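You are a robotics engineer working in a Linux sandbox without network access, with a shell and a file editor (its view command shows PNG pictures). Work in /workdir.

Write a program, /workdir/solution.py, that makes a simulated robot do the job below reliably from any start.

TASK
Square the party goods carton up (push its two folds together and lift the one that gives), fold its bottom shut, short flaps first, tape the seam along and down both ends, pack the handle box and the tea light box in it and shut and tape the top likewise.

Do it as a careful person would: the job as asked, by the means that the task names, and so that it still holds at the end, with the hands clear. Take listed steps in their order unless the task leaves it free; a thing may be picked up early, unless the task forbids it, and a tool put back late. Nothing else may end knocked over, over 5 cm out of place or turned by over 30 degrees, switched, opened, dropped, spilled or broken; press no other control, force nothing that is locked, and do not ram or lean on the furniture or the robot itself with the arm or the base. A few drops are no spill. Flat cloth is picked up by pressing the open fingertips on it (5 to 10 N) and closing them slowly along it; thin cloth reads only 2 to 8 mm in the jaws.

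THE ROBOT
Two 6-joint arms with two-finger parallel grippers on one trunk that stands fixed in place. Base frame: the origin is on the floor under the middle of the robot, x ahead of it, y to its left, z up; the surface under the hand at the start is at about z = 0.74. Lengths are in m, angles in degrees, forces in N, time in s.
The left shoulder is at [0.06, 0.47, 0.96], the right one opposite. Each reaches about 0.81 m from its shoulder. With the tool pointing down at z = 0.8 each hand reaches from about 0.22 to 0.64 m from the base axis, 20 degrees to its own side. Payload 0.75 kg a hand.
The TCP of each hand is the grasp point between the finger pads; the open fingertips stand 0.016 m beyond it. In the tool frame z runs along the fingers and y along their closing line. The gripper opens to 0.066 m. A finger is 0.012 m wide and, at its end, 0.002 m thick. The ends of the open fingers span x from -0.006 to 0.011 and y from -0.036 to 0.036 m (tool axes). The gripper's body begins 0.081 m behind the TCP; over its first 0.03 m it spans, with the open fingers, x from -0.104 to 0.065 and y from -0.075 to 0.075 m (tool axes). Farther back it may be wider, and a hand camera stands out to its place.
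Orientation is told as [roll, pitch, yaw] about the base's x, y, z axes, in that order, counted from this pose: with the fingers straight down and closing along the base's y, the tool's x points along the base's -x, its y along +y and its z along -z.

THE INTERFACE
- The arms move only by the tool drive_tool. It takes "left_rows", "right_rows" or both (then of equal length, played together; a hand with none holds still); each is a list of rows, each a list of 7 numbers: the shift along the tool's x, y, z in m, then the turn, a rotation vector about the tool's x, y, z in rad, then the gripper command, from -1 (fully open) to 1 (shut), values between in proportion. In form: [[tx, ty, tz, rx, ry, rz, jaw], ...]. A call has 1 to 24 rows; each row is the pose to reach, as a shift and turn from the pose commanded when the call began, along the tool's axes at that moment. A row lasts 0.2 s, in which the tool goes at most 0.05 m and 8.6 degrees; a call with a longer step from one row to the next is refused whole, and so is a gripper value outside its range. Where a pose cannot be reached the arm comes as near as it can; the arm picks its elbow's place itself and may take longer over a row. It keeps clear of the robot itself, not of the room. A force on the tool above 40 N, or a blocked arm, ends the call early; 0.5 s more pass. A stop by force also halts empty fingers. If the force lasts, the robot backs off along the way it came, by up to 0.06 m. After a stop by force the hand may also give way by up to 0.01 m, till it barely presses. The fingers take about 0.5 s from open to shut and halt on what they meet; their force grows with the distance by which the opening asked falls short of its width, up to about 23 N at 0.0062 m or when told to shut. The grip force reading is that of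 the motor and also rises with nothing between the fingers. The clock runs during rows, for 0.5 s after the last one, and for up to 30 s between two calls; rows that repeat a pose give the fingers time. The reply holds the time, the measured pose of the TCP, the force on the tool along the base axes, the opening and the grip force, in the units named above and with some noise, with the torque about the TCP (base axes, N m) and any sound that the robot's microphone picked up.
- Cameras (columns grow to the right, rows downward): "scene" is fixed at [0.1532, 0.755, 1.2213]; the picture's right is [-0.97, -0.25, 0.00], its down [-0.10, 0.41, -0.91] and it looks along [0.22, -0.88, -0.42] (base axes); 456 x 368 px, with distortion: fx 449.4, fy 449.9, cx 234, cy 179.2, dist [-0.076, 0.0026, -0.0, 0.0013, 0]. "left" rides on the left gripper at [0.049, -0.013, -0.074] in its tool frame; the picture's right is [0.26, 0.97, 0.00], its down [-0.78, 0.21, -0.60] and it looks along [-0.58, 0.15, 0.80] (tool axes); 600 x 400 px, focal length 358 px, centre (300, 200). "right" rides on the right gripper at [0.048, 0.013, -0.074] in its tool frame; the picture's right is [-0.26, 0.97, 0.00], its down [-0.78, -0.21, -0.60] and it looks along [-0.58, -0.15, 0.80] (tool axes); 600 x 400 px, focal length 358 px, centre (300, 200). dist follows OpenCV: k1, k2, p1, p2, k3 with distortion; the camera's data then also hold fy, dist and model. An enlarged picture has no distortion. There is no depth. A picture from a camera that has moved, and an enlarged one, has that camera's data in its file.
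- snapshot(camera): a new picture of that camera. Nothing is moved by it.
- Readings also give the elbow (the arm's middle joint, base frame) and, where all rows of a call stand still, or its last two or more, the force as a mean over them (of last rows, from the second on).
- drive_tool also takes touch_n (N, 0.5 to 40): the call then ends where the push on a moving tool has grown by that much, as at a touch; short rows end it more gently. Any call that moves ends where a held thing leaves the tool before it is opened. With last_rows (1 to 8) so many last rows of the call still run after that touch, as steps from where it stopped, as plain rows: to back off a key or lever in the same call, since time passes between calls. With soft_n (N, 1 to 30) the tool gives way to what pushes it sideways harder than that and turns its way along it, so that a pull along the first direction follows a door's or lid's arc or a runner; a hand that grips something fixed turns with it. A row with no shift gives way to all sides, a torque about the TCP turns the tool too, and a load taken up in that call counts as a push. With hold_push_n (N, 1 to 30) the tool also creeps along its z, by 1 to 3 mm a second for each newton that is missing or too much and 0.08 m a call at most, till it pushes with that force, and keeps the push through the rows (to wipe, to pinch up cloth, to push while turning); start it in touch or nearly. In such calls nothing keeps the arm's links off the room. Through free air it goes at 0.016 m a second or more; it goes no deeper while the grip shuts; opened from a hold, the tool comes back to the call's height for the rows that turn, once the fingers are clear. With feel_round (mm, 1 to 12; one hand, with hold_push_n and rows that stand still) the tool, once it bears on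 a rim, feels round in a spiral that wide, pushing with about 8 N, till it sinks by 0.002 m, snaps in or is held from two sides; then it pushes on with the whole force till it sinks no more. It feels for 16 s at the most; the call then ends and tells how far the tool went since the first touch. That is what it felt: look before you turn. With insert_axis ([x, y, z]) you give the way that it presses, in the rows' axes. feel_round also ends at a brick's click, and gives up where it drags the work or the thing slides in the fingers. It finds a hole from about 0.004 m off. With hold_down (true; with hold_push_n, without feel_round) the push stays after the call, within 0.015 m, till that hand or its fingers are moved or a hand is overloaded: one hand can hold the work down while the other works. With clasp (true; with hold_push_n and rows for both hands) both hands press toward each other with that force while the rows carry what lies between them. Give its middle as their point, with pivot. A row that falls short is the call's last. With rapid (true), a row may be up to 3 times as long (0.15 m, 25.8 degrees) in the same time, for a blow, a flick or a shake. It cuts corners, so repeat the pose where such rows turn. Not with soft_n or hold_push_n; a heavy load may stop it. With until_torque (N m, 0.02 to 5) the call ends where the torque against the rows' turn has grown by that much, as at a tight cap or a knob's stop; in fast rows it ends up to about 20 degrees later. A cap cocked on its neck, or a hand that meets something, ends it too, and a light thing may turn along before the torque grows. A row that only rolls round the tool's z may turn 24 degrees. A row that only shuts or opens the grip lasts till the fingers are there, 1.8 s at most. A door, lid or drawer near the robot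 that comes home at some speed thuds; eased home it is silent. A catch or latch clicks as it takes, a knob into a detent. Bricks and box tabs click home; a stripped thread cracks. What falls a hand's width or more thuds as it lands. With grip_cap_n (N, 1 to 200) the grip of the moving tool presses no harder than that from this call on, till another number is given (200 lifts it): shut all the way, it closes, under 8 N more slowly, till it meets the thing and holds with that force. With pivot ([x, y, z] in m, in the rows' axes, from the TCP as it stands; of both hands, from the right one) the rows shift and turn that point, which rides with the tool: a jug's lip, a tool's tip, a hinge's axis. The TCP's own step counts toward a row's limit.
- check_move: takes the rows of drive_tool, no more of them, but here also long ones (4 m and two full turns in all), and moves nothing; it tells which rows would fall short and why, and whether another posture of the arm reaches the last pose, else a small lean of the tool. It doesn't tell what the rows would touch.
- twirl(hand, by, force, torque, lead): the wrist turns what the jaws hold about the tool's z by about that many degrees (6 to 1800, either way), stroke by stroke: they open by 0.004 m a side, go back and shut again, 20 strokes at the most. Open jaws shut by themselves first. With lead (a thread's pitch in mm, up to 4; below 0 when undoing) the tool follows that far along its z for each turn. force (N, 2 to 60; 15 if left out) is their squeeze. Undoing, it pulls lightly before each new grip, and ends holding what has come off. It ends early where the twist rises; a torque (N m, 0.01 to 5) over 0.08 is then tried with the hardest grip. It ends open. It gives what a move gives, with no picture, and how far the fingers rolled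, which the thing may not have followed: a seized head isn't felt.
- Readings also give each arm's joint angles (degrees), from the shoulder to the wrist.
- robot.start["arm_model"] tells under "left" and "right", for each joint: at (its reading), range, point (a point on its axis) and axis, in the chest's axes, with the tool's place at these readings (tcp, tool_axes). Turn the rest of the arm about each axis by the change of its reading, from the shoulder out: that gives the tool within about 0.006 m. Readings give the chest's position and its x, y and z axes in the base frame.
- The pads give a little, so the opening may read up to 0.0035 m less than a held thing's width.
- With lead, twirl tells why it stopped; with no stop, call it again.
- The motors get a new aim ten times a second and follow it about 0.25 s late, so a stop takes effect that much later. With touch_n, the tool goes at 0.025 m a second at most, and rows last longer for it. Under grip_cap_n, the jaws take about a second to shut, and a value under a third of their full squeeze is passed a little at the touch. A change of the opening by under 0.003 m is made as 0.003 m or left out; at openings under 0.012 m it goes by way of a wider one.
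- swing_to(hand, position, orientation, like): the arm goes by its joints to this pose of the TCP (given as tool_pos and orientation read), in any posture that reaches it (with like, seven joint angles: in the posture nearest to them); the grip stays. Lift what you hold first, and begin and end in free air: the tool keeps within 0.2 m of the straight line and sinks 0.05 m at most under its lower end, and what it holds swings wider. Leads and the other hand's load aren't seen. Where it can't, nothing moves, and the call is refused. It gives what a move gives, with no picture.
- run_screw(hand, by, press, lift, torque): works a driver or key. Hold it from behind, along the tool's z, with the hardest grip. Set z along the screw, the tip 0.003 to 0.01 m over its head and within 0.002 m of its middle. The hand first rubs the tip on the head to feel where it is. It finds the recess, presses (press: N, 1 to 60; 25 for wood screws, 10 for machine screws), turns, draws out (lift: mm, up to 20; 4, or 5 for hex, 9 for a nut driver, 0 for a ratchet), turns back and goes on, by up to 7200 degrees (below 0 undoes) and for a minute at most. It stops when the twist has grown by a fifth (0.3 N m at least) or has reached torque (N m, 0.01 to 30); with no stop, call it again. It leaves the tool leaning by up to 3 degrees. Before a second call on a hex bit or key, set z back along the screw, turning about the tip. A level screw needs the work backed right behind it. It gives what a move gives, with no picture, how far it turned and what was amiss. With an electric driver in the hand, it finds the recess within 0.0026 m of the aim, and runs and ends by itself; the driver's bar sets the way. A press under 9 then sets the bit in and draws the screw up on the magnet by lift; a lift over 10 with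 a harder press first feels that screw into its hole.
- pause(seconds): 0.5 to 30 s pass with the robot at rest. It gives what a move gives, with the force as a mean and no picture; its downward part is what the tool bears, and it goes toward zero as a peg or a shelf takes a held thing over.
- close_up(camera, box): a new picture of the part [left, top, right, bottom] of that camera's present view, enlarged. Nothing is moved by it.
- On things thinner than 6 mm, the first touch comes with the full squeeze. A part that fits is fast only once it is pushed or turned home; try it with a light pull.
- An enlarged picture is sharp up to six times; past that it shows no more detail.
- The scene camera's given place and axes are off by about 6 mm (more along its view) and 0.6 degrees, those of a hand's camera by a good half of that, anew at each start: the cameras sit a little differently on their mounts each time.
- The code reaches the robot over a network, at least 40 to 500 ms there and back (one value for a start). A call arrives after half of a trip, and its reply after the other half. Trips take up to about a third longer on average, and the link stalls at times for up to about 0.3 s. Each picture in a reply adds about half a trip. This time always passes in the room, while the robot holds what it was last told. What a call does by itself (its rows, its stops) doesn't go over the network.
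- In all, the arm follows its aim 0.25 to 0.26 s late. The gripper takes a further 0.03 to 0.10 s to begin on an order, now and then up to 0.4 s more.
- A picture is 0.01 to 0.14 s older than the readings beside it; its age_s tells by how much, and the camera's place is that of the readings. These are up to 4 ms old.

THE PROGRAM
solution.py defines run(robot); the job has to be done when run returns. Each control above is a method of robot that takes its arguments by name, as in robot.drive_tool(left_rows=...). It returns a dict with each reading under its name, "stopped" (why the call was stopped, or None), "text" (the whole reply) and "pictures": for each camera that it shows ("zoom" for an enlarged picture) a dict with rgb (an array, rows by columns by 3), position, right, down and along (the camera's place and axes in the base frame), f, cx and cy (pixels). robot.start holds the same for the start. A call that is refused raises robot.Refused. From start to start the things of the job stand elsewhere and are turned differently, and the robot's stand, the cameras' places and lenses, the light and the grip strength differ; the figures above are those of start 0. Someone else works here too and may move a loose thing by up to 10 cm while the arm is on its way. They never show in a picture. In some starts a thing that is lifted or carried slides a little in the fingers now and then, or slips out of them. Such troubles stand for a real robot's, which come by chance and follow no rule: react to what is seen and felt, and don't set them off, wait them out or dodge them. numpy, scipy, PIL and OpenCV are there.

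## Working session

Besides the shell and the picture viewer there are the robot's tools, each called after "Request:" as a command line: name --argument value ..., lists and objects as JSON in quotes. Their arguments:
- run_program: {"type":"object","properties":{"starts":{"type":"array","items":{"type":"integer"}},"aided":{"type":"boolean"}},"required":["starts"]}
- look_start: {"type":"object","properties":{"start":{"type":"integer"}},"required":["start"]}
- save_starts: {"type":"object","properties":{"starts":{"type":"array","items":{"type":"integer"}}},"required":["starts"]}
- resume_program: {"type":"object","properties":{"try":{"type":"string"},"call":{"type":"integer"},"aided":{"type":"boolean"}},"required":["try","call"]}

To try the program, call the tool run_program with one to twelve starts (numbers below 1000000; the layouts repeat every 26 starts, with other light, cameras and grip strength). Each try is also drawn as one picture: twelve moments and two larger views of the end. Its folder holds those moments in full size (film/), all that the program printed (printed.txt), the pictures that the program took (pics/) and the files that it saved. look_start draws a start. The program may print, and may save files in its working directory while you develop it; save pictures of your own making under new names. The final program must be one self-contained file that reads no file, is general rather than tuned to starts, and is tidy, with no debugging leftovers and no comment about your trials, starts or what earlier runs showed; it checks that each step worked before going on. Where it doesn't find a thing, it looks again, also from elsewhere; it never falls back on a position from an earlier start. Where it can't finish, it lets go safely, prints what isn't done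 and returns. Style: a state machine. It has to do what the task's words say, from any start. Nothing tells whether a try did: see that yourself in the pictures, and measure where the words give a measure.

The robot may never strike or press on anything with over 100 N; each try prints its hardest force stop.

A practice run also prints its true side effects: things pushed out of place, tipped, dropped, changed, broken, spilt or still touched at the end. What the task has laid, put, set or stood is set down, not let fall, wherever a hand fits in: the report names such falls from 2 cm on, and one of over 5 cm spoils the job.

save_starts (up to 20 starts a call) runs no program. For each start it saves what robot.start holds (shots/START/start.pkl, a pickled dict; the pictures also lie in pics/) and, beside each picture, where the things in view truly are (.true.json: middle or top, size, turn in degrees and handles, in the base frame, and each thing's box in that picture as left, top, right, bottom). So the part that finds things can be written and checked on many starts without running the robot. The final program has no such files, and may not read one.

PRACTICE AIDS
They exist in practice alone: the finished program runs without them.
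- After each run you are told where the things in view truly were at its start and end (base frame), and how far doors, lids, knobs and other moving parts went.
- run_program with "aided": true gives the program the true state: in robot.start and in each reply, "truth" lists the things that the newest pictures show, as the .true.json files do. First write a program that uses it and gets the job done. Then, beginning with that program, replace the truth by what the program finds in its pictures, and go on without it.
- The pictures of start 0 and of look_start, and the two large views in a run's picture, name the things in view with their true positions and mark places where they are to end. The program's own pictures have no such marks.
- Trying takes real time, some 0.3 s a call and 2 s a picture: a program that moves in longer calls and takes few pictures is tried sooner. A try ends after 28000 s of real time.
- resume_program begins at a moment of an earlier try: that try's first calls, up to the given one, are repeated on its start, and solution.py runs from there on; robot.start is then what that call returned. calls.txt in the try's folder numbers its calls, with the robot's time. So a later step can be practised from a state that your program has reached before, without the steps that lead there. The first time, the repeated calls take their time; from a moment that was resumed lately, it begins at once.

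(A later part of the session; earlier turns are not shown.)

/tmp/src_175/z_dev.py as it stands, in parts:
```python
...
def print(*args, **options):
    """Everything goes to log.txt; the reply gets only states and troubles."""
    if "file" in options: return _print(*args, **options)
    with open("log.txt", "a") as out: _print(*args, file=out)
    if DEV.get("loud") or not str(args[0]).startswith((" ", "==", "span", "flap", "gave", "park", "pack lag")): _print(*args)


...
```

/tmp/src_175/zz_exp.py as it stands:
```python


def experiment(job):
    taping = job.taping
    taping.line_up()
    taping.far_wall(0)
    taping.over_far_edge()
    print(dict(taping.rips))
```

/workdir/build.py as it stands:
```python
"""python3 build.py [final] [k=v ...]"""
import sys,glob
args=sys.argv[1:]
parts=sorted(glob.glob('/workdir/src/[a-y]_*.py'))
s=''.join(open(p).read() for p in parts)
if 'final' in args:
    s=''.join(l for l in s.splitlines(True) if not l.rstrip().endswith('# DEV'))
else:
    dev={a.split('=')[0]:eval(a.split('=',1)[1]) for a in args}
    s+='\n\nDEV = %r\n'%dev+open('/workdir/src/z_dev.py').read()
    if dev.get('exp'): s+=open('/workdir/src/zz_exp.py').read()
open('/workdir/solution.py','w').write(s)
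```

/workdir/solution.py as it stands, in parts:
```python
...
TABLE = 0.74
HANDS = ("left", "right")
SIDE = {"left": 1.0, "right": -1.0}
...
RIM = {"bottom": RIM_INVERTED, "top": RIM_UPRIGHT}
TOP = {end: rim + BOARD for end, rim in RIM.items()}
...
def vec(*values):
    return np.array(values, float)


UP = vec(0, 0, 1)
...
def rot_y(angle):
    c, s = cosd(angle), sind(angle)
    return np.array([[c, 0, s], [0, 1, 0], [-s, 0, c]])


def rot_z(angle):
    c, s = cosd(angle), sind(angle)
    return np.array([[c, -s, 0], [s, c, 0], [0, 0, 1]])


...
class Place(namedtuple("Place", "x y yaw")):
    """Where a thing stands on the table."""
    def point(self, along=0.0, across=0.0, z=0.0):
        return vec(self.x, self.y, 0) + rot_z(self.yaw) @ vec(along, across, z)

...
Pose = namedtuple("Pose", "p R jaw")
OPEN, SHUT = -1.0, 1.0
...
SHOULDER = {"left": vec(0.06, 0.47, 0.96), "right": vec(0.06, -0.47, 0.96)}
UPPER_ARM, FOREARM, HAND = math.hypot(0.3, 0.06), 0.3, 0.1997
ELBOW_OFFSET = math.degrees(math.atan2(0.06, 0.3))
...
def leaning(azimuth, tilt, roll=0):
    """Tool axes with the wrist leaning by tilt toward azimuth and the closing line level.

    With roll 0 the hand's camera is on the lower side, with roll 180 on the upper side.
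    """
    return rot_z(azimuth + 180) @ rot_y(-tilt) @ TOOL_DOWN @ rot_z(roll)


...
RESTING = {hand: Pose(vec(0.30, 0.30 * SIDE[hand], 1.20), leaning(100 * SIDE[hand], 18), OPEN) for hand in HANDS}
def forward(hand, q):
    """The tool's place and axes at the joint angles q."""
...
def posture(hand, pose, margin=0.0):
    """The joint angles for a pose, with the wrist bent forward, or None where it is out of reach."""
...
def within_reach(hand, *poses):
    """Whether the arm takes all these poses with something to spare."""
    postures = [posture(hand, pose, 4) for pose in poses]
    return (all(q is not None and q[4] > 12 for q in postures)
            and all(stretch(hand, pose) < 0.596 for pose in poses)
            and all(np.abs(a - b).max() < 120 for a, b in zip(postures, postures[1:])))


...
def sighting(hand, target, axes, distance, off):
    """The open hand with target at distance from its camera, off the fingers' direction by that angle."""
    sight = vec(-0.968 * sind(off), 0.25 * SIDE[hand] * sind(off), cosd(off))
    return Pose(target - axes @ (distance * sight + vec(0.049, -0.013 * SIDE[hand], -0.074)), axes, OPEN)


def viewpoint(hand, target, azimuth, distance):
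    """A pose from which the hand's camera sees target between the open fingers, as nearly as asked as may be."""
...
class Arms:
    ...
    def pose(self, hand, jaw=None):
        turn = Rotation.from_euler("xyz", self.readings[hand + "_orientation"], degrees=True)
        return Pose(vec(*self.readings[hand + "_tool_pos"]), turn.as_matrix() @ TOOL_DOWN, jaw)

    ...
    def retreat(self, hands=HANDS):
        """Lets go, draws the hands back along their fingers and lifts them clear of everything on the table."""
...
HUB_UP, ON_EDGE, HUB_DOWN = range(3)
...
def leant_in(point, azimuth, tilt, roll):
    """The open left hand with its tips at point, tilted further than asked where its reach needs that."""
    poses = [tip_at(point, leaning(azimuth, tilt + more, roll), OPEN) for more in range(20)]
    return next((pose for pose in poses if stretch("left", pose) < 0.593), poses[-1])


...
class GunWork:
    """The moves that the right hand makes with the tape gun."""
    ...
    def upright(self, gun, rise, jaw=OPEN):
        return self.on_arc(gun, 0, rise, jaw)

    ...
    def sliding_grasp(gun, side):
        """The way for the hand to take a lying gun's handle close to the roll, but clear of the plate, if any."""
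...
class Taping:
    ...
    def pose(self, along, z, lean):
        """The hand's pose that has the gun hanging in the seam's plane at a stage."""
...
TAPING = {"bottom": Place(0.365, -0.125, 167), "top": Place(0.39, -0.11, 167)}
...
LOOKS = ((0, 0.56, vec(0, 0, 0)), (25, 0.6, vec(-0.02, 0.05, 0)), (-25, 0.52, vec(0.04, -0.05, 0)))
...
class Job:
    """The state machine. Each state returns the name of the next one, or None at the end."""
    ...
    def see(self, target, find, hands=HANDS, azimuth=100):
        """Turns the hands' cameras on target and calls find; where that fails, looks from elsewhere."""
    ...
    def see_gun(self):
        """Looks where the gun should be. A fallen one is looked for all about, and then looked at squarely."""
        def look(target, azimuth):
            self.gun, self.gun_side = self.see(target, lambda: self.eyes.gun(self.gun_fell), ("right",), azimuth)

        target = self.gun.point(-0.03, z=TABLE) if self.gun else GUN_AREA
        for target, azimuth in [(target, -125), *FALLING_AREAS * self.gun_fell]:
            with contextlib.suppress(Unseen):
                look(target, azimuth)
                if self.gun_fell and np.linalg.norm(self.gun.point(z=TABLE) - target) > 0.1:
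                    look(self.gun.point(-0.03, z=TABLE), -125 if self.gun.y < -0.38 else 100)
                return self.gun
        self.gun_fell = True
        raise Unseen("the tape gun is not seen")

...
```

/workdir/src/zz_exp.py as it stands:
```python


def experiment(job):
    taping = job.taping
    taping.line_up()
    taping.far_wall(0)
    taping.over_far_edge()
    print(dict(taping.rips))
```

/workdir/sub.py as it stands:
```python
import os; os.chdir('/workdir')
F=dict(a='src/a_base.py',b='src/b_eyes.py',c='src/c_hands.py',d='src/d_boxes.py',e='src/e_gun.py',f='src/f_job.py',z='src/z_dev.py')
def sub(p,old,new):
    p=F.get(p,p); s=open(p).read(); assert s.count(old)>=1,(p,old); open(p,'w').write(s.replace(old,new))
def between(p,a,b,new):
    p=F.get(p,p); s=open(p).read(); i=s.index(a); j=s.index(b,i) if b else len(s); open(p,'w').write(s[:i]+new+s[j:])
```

View /workdir/view/a.png

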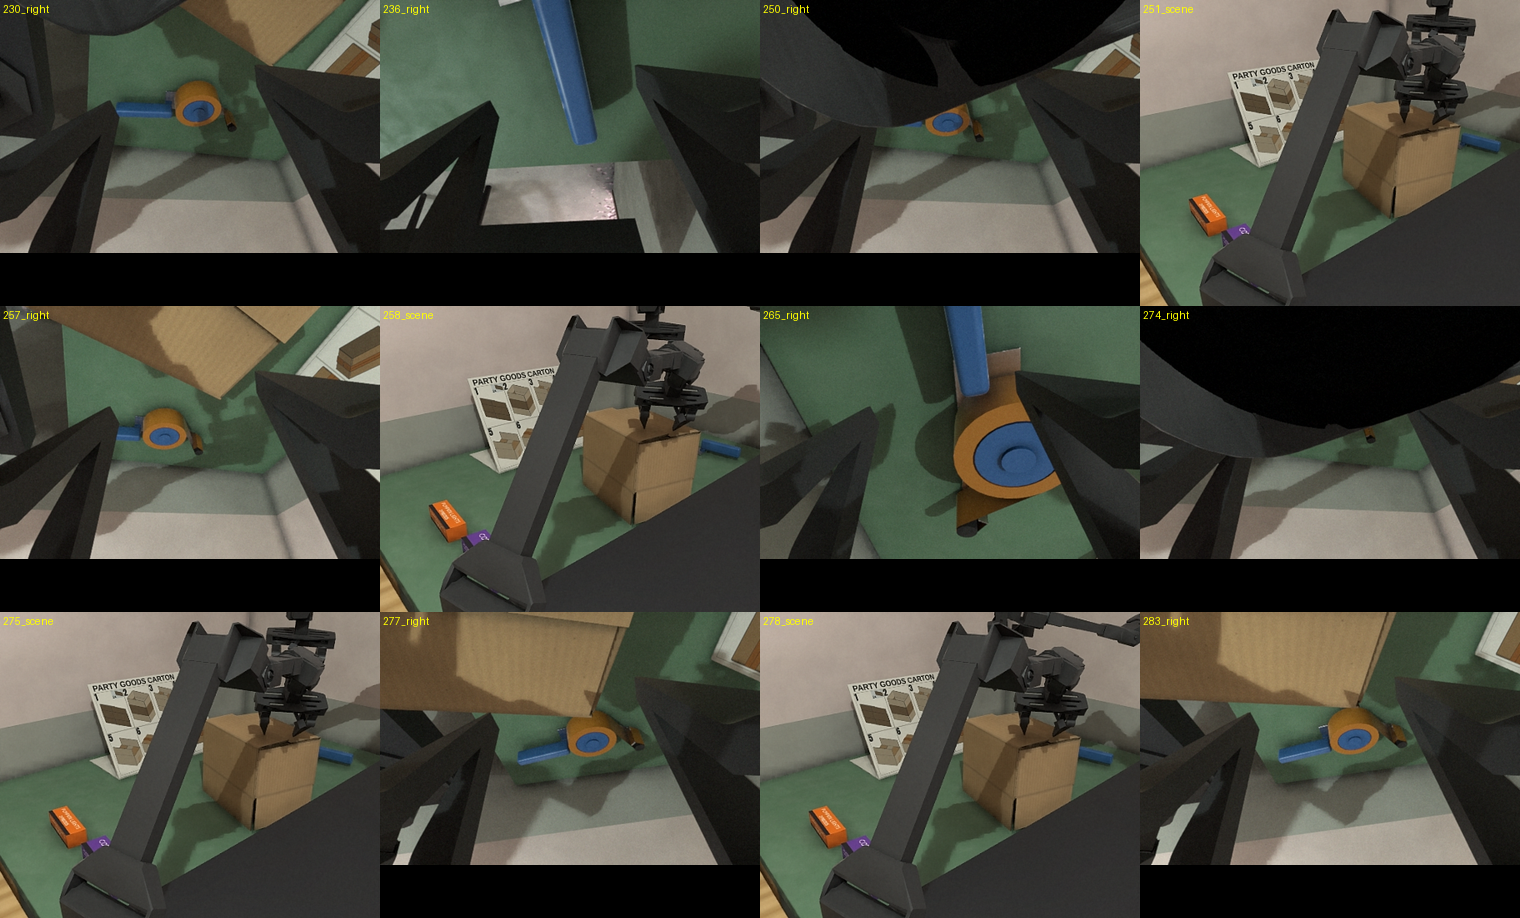

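```bash
cd /workdir; sed -n '/^def sighting/,/^class/p' solution.py | head -24; sed -n '/    def see(self/,/^    def see_/p' solution.py; grep -n "def look_at" -A22 solution.py;  grep -n "def aim" -A22 solution.py; grep -n "^GUN_AREA\|^FALLING_AREAS\|^FOR_TAPING\|^TAPING" -A1 solution.py; grep -n "def turn_for_taping" -A36 solution.py; grep -n "^def leaning(" -A10 solution.py; grep -n "^def forward" -A18 solution.py
```

```text
def sighting(hand, target, axes, distance, off):
    """The open hand with target at distance from its camera, off the fingers' direction by that angle."""
    sight = vec(-0.968 * sind(off), 0.25 * SIDE[hand] * sind(off), cosd(off))
    return Pose(target - axes @ (distance * sight + vec(0.049, -0.013 * SIDE[hand], -0.074)), axes, OPEN)


def viewpoint(hand, target, azimuth, distance):
    """A pose from which the hand's camera sees target between the open fingers, as nearly as asked as may be."""
    for turn, nearer, tilt in itertools.product((0, -15, 15, -30, 30), (0, 0.05, 0.1),
                                                (15, 20, 25, 30, 35, 40, 45, 10, 5, 0)):
        pose = sighting(hand, target, leaning((azimuth + turn) * SIDE[hand], tilt), distance - nearer, 28.9)
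        if pose.p[0] > 0.22 and abs(pose.p[1]) < 0.6 and pose.p[2] > 1.02 and within_reach(hand, pose):
            return pose
    return RESTING[hand]


def pushing(hand, pose, force, point=TIP):
    """The command at which the soft joints keep the hand at pose while its point exerts force."""
    q = posture(hand, pose, -10)
    if q is None:
        raise Trouble(f"the {hand} hand cannot reach where it has to push")

    def place(angles):
        p, axes = forward(hand, angles)
    def see(self, target, find, hands=HANDS, azimuth=100):
        """Turns the hands' cameras on target and calls find; where that fails, looks from elsewhere."""
        for turn, distance, shift in LOOKS:
            self.arms.swing(**{hand: viewpoint(hand, target + shift, azimuth + turn, distance) for hand in hands})
            try:
                return find()
            except Unseen as unseen:
                last = unseen
        raise last

    def see_gun(self):
616:def aim(view, faces, evidence):
617-    """The correction that turns a hand's camera so that the faces fall on their colours."""
618-    if not view.on_hand:
619-        return np.zeros(7)
620-    cell, span = 4, 11
621-    coarse = cv2.resize(evidence, None, fx=1 / cell, fy=1 / cell, interpolation=cv2.INTER_AREA)
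622-    rows, columns = np.mgrid[-span:coarse.shape[0] + span, -span:coarse.shape[1] + span]
623-    pixels = np.stack([columns, rows], axis=-1).reshape(-1, 2) * cell + (cell - 1) / 2
624-    mask = view.covers(faces, pixels, None).reshape(rows.shape).astype(np.float32)
625-    scores = cv2.matchTemplate(mask, coarse, cv2.TM_CCORR) / (mask.sum() + 20)
626-    offsets = np.mgrid[span:-span - 1:-1, span:-span - 1:-1] * cell
627-    down, right = offsets.reshape(2, -1)[:, (scores - 0.15 * (offsets ** 2).sum(axis=0) / (span * cell) ** 2).argmax()]
628-    return np.concatenate([view.axes @ vec(down, -right, 0) / view.focal[0], np.zeros(4)])
629-
630-
631-def edge_spots(faces, spacing):
632-    """Points along all the faces' edges: the face, the shares of its two edges, and which edge it follows."""
633-    found = [(index, np.roll((share, far), edge), edge) for index, face in enumerate(faces) for edge in (0, 1)
634-             for count in [math.ceil(np.linalg.norm(face[1 + edge]) / spacing)]
635-             for share in (np.arange(count) + 0.5) / count for far in (0, 1)]
636-    return [np.array(column) for column in zip(*found)]
637-
638-
2082:TAPING = {"bottom": Place(0.365, -0.125, 167), "top": Place(0.39, -0.11, 167)}
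2083-TURNED_OVER = Place(0.365, -0.125, 177)
--
2085:GUN_AREA, BLANK_AREA, BOX_AREA = vec(0.47, -0.61, TABLE), vec(0.40, -0.22, TABLE), vec(0.45, 0.14, TABLE)
2086:FALLING_AREAS = ((vec(0.5, -0.3, TABLE), 100), (vec(0.6, -0.62, TABLE), -125), (vec(0.33, -0.55, TABLE), -125))
2087-LOOKS = ((0, 0.56, vec(0, 0, 0)), (25, 0.6, vec(-0.02, 0.05, 0)), (-25, 0.52, vec(0.04, -0.05, 0)))
2312:    def turn_for_taping(self):
2313-        """Turns the seam's line toward the robot and takes the long flaps past their first resistance."""
2314-        bends = self.bends[self.end, LONG_FLAPS.wall]
2315-        seen = self.see_standing(CREASED, *[AJAR, SPRUNG] * (bends > 0), *[CLOSED] * bool(self.rips[self.end]))
2316-        self.bends[self.end, LONG_FLAPS.wall] = max(bends, int(max(seen.long_flaps) > 22))
2317-        if not self.steer_to(TAPING[self.end], seen, 0.04 if self.rips[self.end] else 0.025):
2318-            return "turn_for_taping"
2319-        if self.stiff:
2320-            return "force_long_flap"
2321-        if self.broken(LONG_FLAPS, min(seen.long_flaps)):
2322-            self.folding_order = HANDS if seen.long_flaps[1] > seen.long_flaps[0] + 4 else HANDS[::-1]
2323-            return "fold_long_flaps"
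2324-        self.break_creases(LONG_FLAPS, TAPING[self.end])
2325-        self.stiff = list(self.work.resisted)
2326-        return "turn_for_taping"
2327-
2328-    def force_long_flap(self):
2329-        self.work.force_long_flap(self.stiff.pop(), self.carton, RIM[self.end])
2330-        self.bends[self.end, LONG_FLAPS.wall] += 2
2331-        return "turn_for_taping"
2332-
2333-    def fold_long_flaps(self):
2334-        """Should this fail, either flap may still be too stiff."""
2335-        before, self.stiff = self.carton, list(HANDS)
2336-        self.work.shut_long_flaps(before, RIM[self.end], self.folding_order)
2337-        if self.see_standing(CLOSED, SPRUNG, hands=("right",)).place.distance(before) > 0.045:
2338-            raise Trouble("the carton has slid away under the hands")
2339-        if not self.eyes.seam_closed(self.carton, self.end):
2340-            raise Trouble("a long flap has escaped the hand")
2341-        self.done.add(f"fold the {self.end} shut")
2342-        self.stiff = []
2343-        return "take_gun"
2344-
2345-    # ------------------------------------------------------------------------ taping
2346-
2347-    def take_gun(self):
2348-        """The gun's home is where it was found, or where someone else has since moved it."""
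142:def leaning(azimuth, tilt, roll=0):
143-    """Tool axes with the wrist leaning by tilt toward azimuth and the closing line level.
144-
145-    With roll 0 the hand's camera is on the lower side, with roll 180 on the upper side.
146-    """
147-    return rot_z(azimuth + 180) @ rot_y(-tilt) @ TOOL_DOWN @ rot_z(roll)
148-
149-
150-def tip_at(point, axes, jaw):
151-    return Pose(point - axes @ TIP, axes, jaw)
152-
161:def forward(hand, q):
162-    """The tool's place and axes at the joint angles q."""
163-    side = -SIDE[hand]
164-    base = rot_z(side * q[0])
165-    forearm = base @ rot_y(q[1] + q[2] - 90)
166-    wrist = SHOULDER[hand] + base @ rot_y(q[1] + ELBOW_OFFSET) @ UP * UPPER_ARM + forearm[:, 0] * FOREARM
167-    axes = forearm @ rot_x(side * q[3]) @ rot_y(q[4]) @ rot_x(side * q[5]) @ WRIST_TO_TOOL
168-    return wrist + axes[:, 2] * HAND, axes
169-
170-
171-def stretch(hand, pose):
172-    """How far the wrist is from the shoulder."""
173-    return np.linalg.norm(pose.p - pose.R[:, 2] * HAND - SHOULDER[hand])
174-
175-
176-def posture(hand, pose, margin=0.0):
177-    """The joint angles for a pose, with the wrist bent forward, or None where it is out of reach."""
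178-    side, reach = -SIDE[hand], stretch(hand, pose)
179-    if not 0.1 < reach < UPPER_ARM + FOREARM - 1e-4:
```

```bash
cd /workdir; cat > /tmp/clear.py <<'E'
import sys; sys.path.insert(0,'/workdir')
from solution import *
import solution as S
def cloud(hand,pose):
    """points with radii for hand + forearm"""
    pts=[]
    for y in (-0.036,0.036):
        for z in np.linspace(0.016,-0.08,5): pts.append((pose.p+pose.R@vec(0,y*(1+ -z*10 if z<0 else 1),z),0.008))
    for x in np.linspace(-0.09,0.055,5):
        for y in np.linspace(-0.06,0.06,4):
            pts.append((pose.p+pose.R@vec(x,y,-0.096),0.016))
    for z in np.linspace(-0.11,-HAND,6): pts.append((pose.p+pose.R@vec(0,0,z),0.04))
    q=posture(hand,pose,-10)
    wrist=pose.p-pose.R[:,2]*HAND
    if q is not None:
        base=rot_z(-SIDE[hand]*q[0]); elbow=SHOULDER[hand]+base@rot_y(q[1]+ELBOW_OFFSET)@UP*UPPER_ARM
        for s in np.linspace(0,1,8): pts.append((wrist+(elbow-wrist)*s,0.04))
    return np.array([p for p,_ in pts]),np.array([r for _,r in pts])
def gap(l,r):
    a,ra=cloud('left',l); b,rb=cloud('right',r)
    return (np.linalg.norm(a[:,None]-b[None],axis=2)-ra[:,None]-rb[None]).min()
def swing(a,b):
    s,e=posture('right',a,-10),posture('right',b,-10)
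    if s is None or e is None: return []
    return [Pose(*forward('right',s+(e-s)*t),OPEN) for t in np.linspace(0,1,25)]
def held(end):
    c=TAPING[end]; return leant_in(c.point(0.078,0,TOP[end]),c.yaw-22,30,0)
if __name__=='__main__':
    print(HAND, held('bottom').p, held('bottom').p-held('bottom').R[:,2]*HAND)
    for gx,gy in [(0.454,-0.501),(0.402,-0.431),(0.399,-0.488),(0.36,-0.54),(0.40,-0.6),(0.59,-0.52),(0.517,-0.62),(0.444,-0.684)]:
        g=Place(gx,gy,190); t=g.point(-0.03,z=TABLE); row=[]
        for turn,d,sh in LOOKS:
            v=viewpoint('right',t+sh,-125+turn,d)
            row.append('%s tilt %2.0f gap %.3f %.3f'%(v.p.round(2),math.degrees(math.acos(-v.R[2,2])),gap(held('bottom'),v),gap(held('top'),v)))
        print(gx,gy,' | '.join(row))
E
python3 /tmp/clear.py; grep -n "def leant_in" -A10 solution.py; sed -n '/    def gun(self/,/    def gun_below/p' solution.py; sed -n '/def see_standing/,/^    def [a-r]/p' solution.py | head -30; grep -n "see_gun()" solution.py
```

```text
0.1997 [ 0.28457414 -0.1043554   0.96485641] [ 0.20278181 -0.04708379  1.13780168]
0.454 -0.501 [ 0.35 -0.21  1.09] tilt 15 gap 0.043 0.073 | [ 0.47 -0.2   1.07] tilt 10 gap 0.068 0.118 | [ 0.3  -0.36  1.06] tilt 15 gap 0.076 0.138
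0.402 -0.431 [ 0.3  -0.14  1.09] tilt 15 gap -0.013 0.033 | [ 0.42 -0.15  1.09] tilt  5 gap 0.057 0.069 | [ 0.25 -0.29  1.06] tilt 15 gap 0.043 0.088
0.399 -0.488 [ 0.29 -0.19  1.09] tilt 15 gap 0.018 0.042 | [ 0.42 -0.18  1.13] tilt  5 gap 0.079 0.109 | [ 0.25 -0.35  1.06] tilt 15 gap 0.084 0.143
0.36 -0.54 [ 0.25 -0.25  1.09] tilt 15 gap 0.027 0.070 | [ 0.37 -0.17  1.08] tilt 15 gap 0.022 0.042 | [ 0.23 -0.41  1.08] tilt 10 gap 0.155 0.214
0.4 -0.6 [ 0.29 -0.31  1.09] tilt 15 gap 0.053 0.124 | [ 0.41 -0.2   1.12] tilt 15 gap 0.074 0.102 | [ 0.25 -0.46  1.06] tilt 15 gap 0.180 0.229
0.59 -0.52 [ 0.48 -0.23  1.09] tilt 15 gap 0.100 0.149 | [ 0.43 -0.17  1.12] tilt 15 gap 0.075 0.111 | [ 0.44 -0.38  1.06] tilt 15 gap 0.144 0.173
0.517 -0.62 [ 0.41 -0.33  1.09] tilt 15 gap 0.115 0.165 | [ 0.53 -0.29  1.04] tilt 15 gap 0.141 0.164 | [ 0.36 -0.48  1.06] tilt 15 gap 0.195 0.231
0.444 -0.684 [ 0.34 -0.39  1.09] tilt 15 gap 0.125 0.176 | [ 0.45 -0.28  1.12] tilt 15 gap 0.121 0.174 | [ 0.29 -0.54  1.06] tilt 15 gap 0.253 0.291
1048:def leant_in(point, azimuth, tilt, roll):
1049-    """The open left hand with its tips at point, tilted further than asked where its reach needs that."""
1050-    poses = [tip_at(point, leaning(azimuth, tilt + more, roll), OPEN) for more in range(20)]
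1051-    return next((pose for pose in poses if stretch("left", pose) < 0.593), poses[-1])
1052-
1053-
1054-class CartonWork:
1055-    """The moves that the two hands make on the carton."""
1056-
1057-    def __init__(self, arms):
1058-        self.arms = arms
    def gun(self, fallen):
        """Where the gun lies and on which side: as it is laid out or, after a fall, in any way."""
        views = self.look(("right", "scene"))
        if fallen:
            view, (x, y) = blue_on_table(views)
            xs, ys = around(x, 0.15, 0.0125), around(y, 0.15, 0.0125)
            guesses = itertools.product((GUN_MODEL, PALE_GUN), (0, 90, 180, 270), (HUB_UP, ON_EDGE, HUB_DOWN))
            fits = [fit(model, [view], search(model, [view], xs, ys, around(yaw, 40, 10), [(side,)]), vec(*GUN_SLACK))
                    for model, yaw, side in guesses]
            starts = [max(fits, key=lambda one: one.support * sum(one.edges) ** 0.5).values]
        else:
            starts = [search(GUN_MODEL, views, around(0.5, 0.26, 0.015), around(-0.6, 0.26, 0.015), around(12, 60, 10),
                             [(HUB_UP,)])]
        x, y, yaw, side = self.fit_gun(views, starts, 0.45)
        return Place(x, y, wrap(yaw)), round(side)

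    def gun_below(self, prior, side):
    def see_standing(self, *stages, hands=HANDS):
        seen = self.see(self.carton.point(z=RIM[self.end] - 0.06),
                        lambda: self.eyes.standing(self.carton, self.end, stages, hands + ("scene",)), hands)
        self.carton = seen.place
        return seen

    # ------------------------------------------------------------------------ making ready

    def survey(self):
        self.gun_home = self.see_gun()
        self.blank_goal = Place(0.39, max(-0.09, self.gun.y + 0.503), 90)
        return "make_room"

    def make_room(self):
2184:        self.gun_home = self.see_gun()
2350:        self.see_gun()
2403:        self.see_gun()
```

```bash
cd /workdir; grep -n "after_gun" solution.py; cat > /tmp/clear2.py <<'E'
import sys; sys.path.insert(0,'/tmp')
from clear import *
def vp(hand,target,azimuth,distance,inmost):
    for turn, nearer, tilt in itertools.product((0, -15, 15, -30, 30), (0, 0.05, 0.1),(15, 20, 25, 30, 35, 40, 45, 10, 5, 0)):
        pose = sighting(hand, target, leaning((azimuth + turn) * SIDE[hand], tilt), distance - nearer, 28.9)
        if pose.p[0] > 0.22 and abs(pose.p[1]) < 0.6 and pose.p[2] > 1.02 and pose.p[1]*SIDE[hand]>inmost and within_reach(hand, pose):
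            return pose,(turn,nearer,tilt)
    return RESTING[hand],None
W=GunWork(None,None); L=held('bottom')
car=TAPING['bottom']; pre=viewpoint('right',car.point(z=RIM['bottom']-0.06),100,0.56)
print('pre',pre.p.round(2),gap(L,pre),'rest',gap(L,RESTING['right']))
for inmost in (-1,0.27,0.3):
  print('inmost',inmost)
  for gx,gy,yaw in [(0.454,-0.501,10),(0.402,-0.431,10),(0.399,-0.488,11),(0.36,-0.54,3),(0.40,-0.6,9),(0.59,-0.52,24),(0.517,-0.62,2),(0.42,-0.39,0)]:
    g=Place(gx,gy,yaw); t=g.point(-0.03,z=TABLE); row=[]
    for turn,d,sh in LOOKS:
        v,how=vp('right',t+sh,-125+turn,d,inmost)
        gin=min(gap(L,p) for p in swing(pre,v)+swing(RESTING['right'],v))
        gup=min(gap(L,p) for p in swing(v,W.upright(g,0.16)))
        sg=W.sliding_grasp(g,HUB_UP); gs=min(gap(L,p) for p in swing(v,sg(g,0.16))) if sg else 9
        row.append('%s %s %3.0f %3.0f %3.0f %3.0f'%(v.p.round(2),how,1e3*gap(L,v),1e3*gin,1e3*gup,1e3*gs))
    print(gx,gy,' | '.join(row))
E
python3 /tmp/clear2.py
```

```text
2106:        self.gun_side, self.gun_fell, self.after_gun = HUB_UP, False, "take_gun"
2349:        work, self.after_gun = self.gun_work, "take_gun"
2360:        work.lying, self.gun, self.after_gun = None, self.gun_home, "check_tape"
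2402:            return self.after_gun
2434:        return self.after_gun
2518:        if self.failed in FETCHING_STATES and self.after_gun == "take_gun":
pre [ 0.26 -0.42  1.23] 0.25424503235647844 rest 0.1259421694373507
inmost -1
0.454 -0.501 [ 0.29 -0.22  1.09] (0, 0, 15)  27  27  25  24 | [ 0.4  -0.14  1.08] (0, 0.05, 15)  32  32  32  32 | [ 0.24 -0.37  1.06] (0, 0, 15) 104 101  91 101
0.402 -0.431 [ 0.24 -0.15  1.09] (0, 0, 15) -18 -18 -18 -18 | [ 0.36 -0.14  1.13] (0, 0.05, 5)  12  12  12  12 | [ 0.24 -0.33  1.1 ] (0, 0, 5) 100  89  85  92
0.399 -0.488 [ 0.23 -0.21  1.09] (0, 0, 15)  -9  -9  -9  -9 | [ 0.35 -0.13  1.08] (0, 0.05, 15) -10 -10 -10 -10 | [ 0.24 -0.39  1.1 ] (0, 0, 5) 146 119 133 140
0.36 -0.54 [ 0.23 -0.31  1.14] (0, 0, 5)  96  82  96  94 | [ 0.31 -0.15  1.12] (0, 0, 15)  -8 -10  -8  -8 | [ 0.23 -0.45  1.12] (0, 0, 0) 213 126 203 210
0.4 -0.6 [ 0.24 -0.32  1.09] (0, 0, 15)  61  61  57  54 | [ 0.35 -0.21  1.12] (0, 0, 15)  40  40  40  40 | [ 0.24 -0.5   1.1 ] (0, 0, 5) 239 126 237 239
0.59 -0.52 [ 0.43 -0.24  1.09] (0, 0, 15)  71  71  71  71 | [ 0.46 -0.18  1.08] (-15, 0.05, 15)  58  58  58  58 | [ 0.38 -0.4   1.06] (0, 0, 15) 124 113 124 124
0.517 -0.62 [ 0.35 -0.33  1.09] (0, 0, 15)  91  89  91  91 | [ 0.47 -0.26  1.08] (0, 0.05, 15)  97  97  97  97 | [ 0.3  -0.48  1.06] (0, 0, 15) 195 126 195 195
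0.42 -0.39 [ 0.25 -0.1   1.09] (0, 0, 15) -27 -27 -30 -28 | [ 0.38 -0.12  1.09] (0, 0.1, 5)   5   5   5   5 | [ 0.23 -0.27  1.08] (0, 0, 10)  38  38  25  34
inmost 0.27
0.454 -0.501 [ 0.33 -0.27  1.14] (0, 0, 5)  95  80  95  95 | [ 0.47 -0.28  1.1 ] (15, 0.1, 0) 143 108 143 143 | [ 0.24 -0.37  1.06] (0, 0, 15) 104 101  91 101
0.402 -0.431 [ 0.31 -0.28  1.07] (0, 0.1, 0)  57  57  57  57 | [ 0.3 -0.3  1.2] None 126 126 111 118 | [ 0.24 -0.33  1.1 ] (0, 0, 5) 100  89  85  92
0.399 -0.488 [ 0.29 -0.29  1.16] (0, 0, 0)  93  85  93  93 | [ 0.27 -0.27  1.1 ] (-30, 0.1, 0)  56  50  56  56 | [ 0.24 -0.39  1.1 ] (0, 0, 5) 146 119 133 140
0.36 -0.54 [ 0.23 -0.31  1.14] (0, 0, 5)  96  82  96  94 | [ 0.33 -0.28  1.15] (0, 0.05, 0)  96  90  96  96 | [ 0.23 -0.45  1.12] (0, 0, 0) 213 126 203 210
0.4 -0.6 [ 0.24 -0.32  1.09] (0, 0, 15)  61  61  57  54 | [ 0.36 -0.28  1.17] (0, 0, 5) 116 104 116 116 | [ 0.24 -0.5   1.1 ] (0, 0, 5) 239 126 237 239
0.59 -0.52 [ 0.46 -0.3   1.14] (0, 0, 5) 170 115 170 170 | [ 0.51 -0.29  1.1 ] (-15, 0.1, 0) 181 116 181 181 | [ 0.38 -0.4   1.06] (0, 0, 15) 124 113 124 124
0.517 -0.62 [ 0.35 -0.33  1.09] (0, 0, 15)  91  89  91  91 | [ 0.47 -0.29  1.11] (0, 0.05, 10) 137 110 137 137 | [ 0.3  -0.48  1.06] (0, 0, 15) 195 126 195 195
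0.42 -0.39 [ 0.26 -0.28  1.07] (-30, 0.1, 0)  44  44  36  43 | [ 0.3 -0.3  1.2] None 126 126  98 107 | [ 0.26 -0.28  1.1 ] (0, 0, 5)  57  55  54  49
inmost 0.3
0.454 -0.501 [ 0.35 -0.3   1.16] (0, 0, 0) 133 102 133 133 | [ 0.3 -0.3  1.2] None 126 126 118 122 | [ 0.24 -0.37  1.06] (0, 0, 15) 104 101  91 101
0.402 -0.431 [ 0.22 -0.31  1.11] (-30, 0.05, 0)  91  83  82  88 | [ 0.3 -0.3  1.2] None 126 126 111 118 | [ 0.24 -0.33  1.1 ] (0, 0, 5) 100  89  85  92
0.399 -0.488 [ 0.3  -0.31  1.11] (0, 0.05, 0) 105  85 105 102 | [ 0.3 -0.3  1.2] None 126 126 119 124 | [ 0.24 -0.39  1.1 ] (0, 0, 5) 146 119 133 140
0.36 -0.54 [ 0.23 -0.31  1.14] (0, 0, 5)  96  82  96  94 | [ 0.32 -0.3   1.1 ] (0, 0.1, 0) 103  86 103 103 | [ 0.23 -0.45  1.12] (0, 0, 0) 213 126 203 210
0.4 -0.6 [ 0.24 -0.32  1.09] (0, 0, 15)  61  61  57  54 | [ 0.37 -0.32  1.19] (0, 0, 0) 158 118 158 158 | [ 0.24 -0.5   1.1 ] (0, 0, 5) 239 126 237 239
0.59 -0.52 [ 0.48 -0.32  1.09] (0, 0.05, 5) 168 112 168 168 | [ 0.46 -0.31  1.1 ] (-30, 0.1, 0) 170 111 170 170 | [ 0.38 -0.4   1.06] (0, 0, 15) 124 113 124 124
0.517 -0.62 [ 0.35 -0.33  1.09] (0, 0, 15)  91  89  91  91 | [ 0.48 -0.32  1.13] (0, 0.05, 5) 176 117 176 176 | [ 0.3  -0.48  1.06] (0, 0, 15) 195 126 195 195
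0.42 -0.39 [ 0.3 -0.3  1.2] None 126 126  98 107 | [ 0.3 -0.3  1.2] None 126 126  98 107 | [ 0.28 -0.3   1.06] (0, 0.05, 5)  47  47  41  43
```

```bash
cd /workdir; python3 - <<'E'
from sub import *
sub('a','''def viewpoint(hand, target, azimuth, distance):
    """A pose from which the hand's camera sees target between the open fingers, as nearly as asked as may be."""
''','''def viewpoint(hand, target, azimuth, distance, inmost=-0.6):
    """A pose from which the hand's camera sees target between the open fingers, as nearly as asked as may be.

    The hand stays at least inmost to its own side of the robot's middle.
    """
''')
sub('a','''if pose.p[0] > 0.22 and abs(pose.p[1]) < 0.6 and pose.p[2] > 1.02 and within_reach(hand, pose):''',
 '''if pose.p[0] > 0.22 and inmost < SIDE[hand] * pose.p[1] < 0.6 and pose.p[2] > 1.02 and within_reach(hand, pose):''')
sub('f','''    def see(self, target, find, hands=HANDS, azimuth=100):''','''    def see(self, target, find, hands=HANDS, azimuth=100, **limits):''')
sub('f','''            self.arms.swing(**{hand: viewpoint(hand, target + shift, azimuth + turn, distance) for hand in hands})''',
'''            self.arms.swing(**{hand: viewpoint(hand, target + shift, azimuth + turn, distance, **limits)
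                               for hand in hands})''')
sub('f','''A fallen one is looked for all about, and then looked at squarely."""
        def look(target, azimuth):
            self.gun, self.gun_side = self.see(target, lambda: self.eyes.gun(self.gun_fell), ("right",), azimuth)
''','''A fallen one is looked for all about, and then looked at squarely.

        Before the taping, the right hand keeps clear of the place where the left one holds the flaps down.
        """
        limits = {"inmost": CLEAR_OF_LEFT} if self.after_gun == "take_gun" else {}

        def look(target, azimuth):
            self.gun, self.gun_side = self.see(target, lambda: self.eyes.gun(self.gun_fell), ("right",), azimuth,
                                               **limits)
''')
sub('f','''LOOKS = ((0, 0.56''','''CLEAR_OF_LEFT = 0.27
LOOKS = ((0, 0.56''')
E
python3 build.py final; python3 -c "import solution"; awk 'length>120' solution.py | wc -l; diff /tmp/final_175.py solution.py; cp solution.py /tmp/final_cand.py
cat >> solution.py <<'E'


def run(robot):
    job = Job(robot)
    job.arms.retreat()
    gun = job.see_gun()
    print("first", np.round(gun, 3))
    for turn, distance, shift in LOOKS:
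        pose = viewpoint("right", gun.point(-0.03, z=TABLE) + shift, -125 + turn, distance, CLEAR_OF_LEFT)
        job.arms.swing(right=pose)
        for fallen in (False, True):
            try:
                seen, side = job.eyes.gun(fallen)
                print(pose.p.round(2), fallen, np.round(seen, 3), side)
            except Unseen as e:
                print(pose.p.round(2), fallen, e)
E
sed -n '/^class Job/,/def step\|def see(/p' /tmp/final_cand.py | head -60
```

```text
0
214,215c214,218
< def viewpoint(hand, target, azimuth, distance):
<     """A pose from which the hand's camera sees target between the open fingers, as nearly as asked as may be."""
---
> def viewpoint(hand, target, azimuth, distance, inmost=-0.6):
>     """A pose from which the hand's camera sees target between the open fingers, as nearly as asked as may be.
> 
>     The hand stays at least inmost to its own side of the robot's middle.
>     """
219c222
<         if pose.p[0] > 0.22 and abs(pose.p[1]) < 0.6 and pose.p[2] > 1.02 and within_reach(hand, pose):
---
>         if pose.p[0] > 0.22 and inmost < SIDE[hand] * pose.p[1] < 0.6 and pose.p[2] > 1.02 and within_reach(hand, pose):
2086a2090
> CLEAR_OF_LEFT = 0.27
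2140c2144
<     def see(self, target, find, hands=HANDS, azimuth=100):
---
>     def see(self, target, find, hands=HANDS, azimuth=100, **limits):
2143c2147,2148
<             self.arms.swing(**{hand: viewpoint(hand, target + shift, azimuth + turn, distance) for hand in hands})
---
>             self.arms.swing(**{hand: viewpoint(hand, target + shift, azimuth + turn, distance, **limits)
>                                for hand in hands})
2151c2156,2161
<         """Looks where the gun should be. A fallen one is looked for all about, and then looked at squarely."""
---
>         """Looks where the gun should be. A fallen one is looked for all about, and then looked at squarely.
> 
>         Before the taping, the right hand keeps clear of the place where the left one holds the flaps down.
>         """
>         limits = {"inmost": CLEAR_OF_LEFT} if self.after_gun == "take_gun" else {}
> 
2153c2163,2164
<             self.gun, self.gun_side = self.see(target, lambda: self.eyes.gun(self.gun_fell), ("right",), azimuth)
---
>             self.gun, self.gun_side = self.see(target, lambda: self.eyes.gun(self.gun_fell), ("right",), azimuth,
>                                                **limits)
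class Job:
    """The state machine. Each state returns the name of the next one, or None at the end."""

    def __init__(self, robot):
        self.arms = Arms(robot)
        self.eyes = Eyes(self.arms)
        self.work = CartonWork(self.arms)
        self.box_work = BoxWork(self.arms, self.eyes)
        self.gun_work = GunWork(self.arms, self.eyes)
        self.taping = None
        self.end = "bottom"
        self.carton = self.gun = self.gun_home = self.blank_goal = None
        self.gun_side, self.gun_fell, self.after_gun = HUB_UP, False, "take_gun"
        self.boxes, self.parked, self.steered = {}, Counter(), {}
        self.folding_order, self.stiff = HANDS, []
        self.done, self.visits, self.bends = set(), Counter(), Counter()
        self.rips = {end: Counter() for end in RIM}
        self.state = self.failed = "survey"

    def run(self):
        while self.state:
            self.step()
        missing = [step for step in STEPS if step not in self.done]
        print("Not done: " + "; ".join(missing) if missing else "The carton is packed, shut and taped.")

    def step(self):
```

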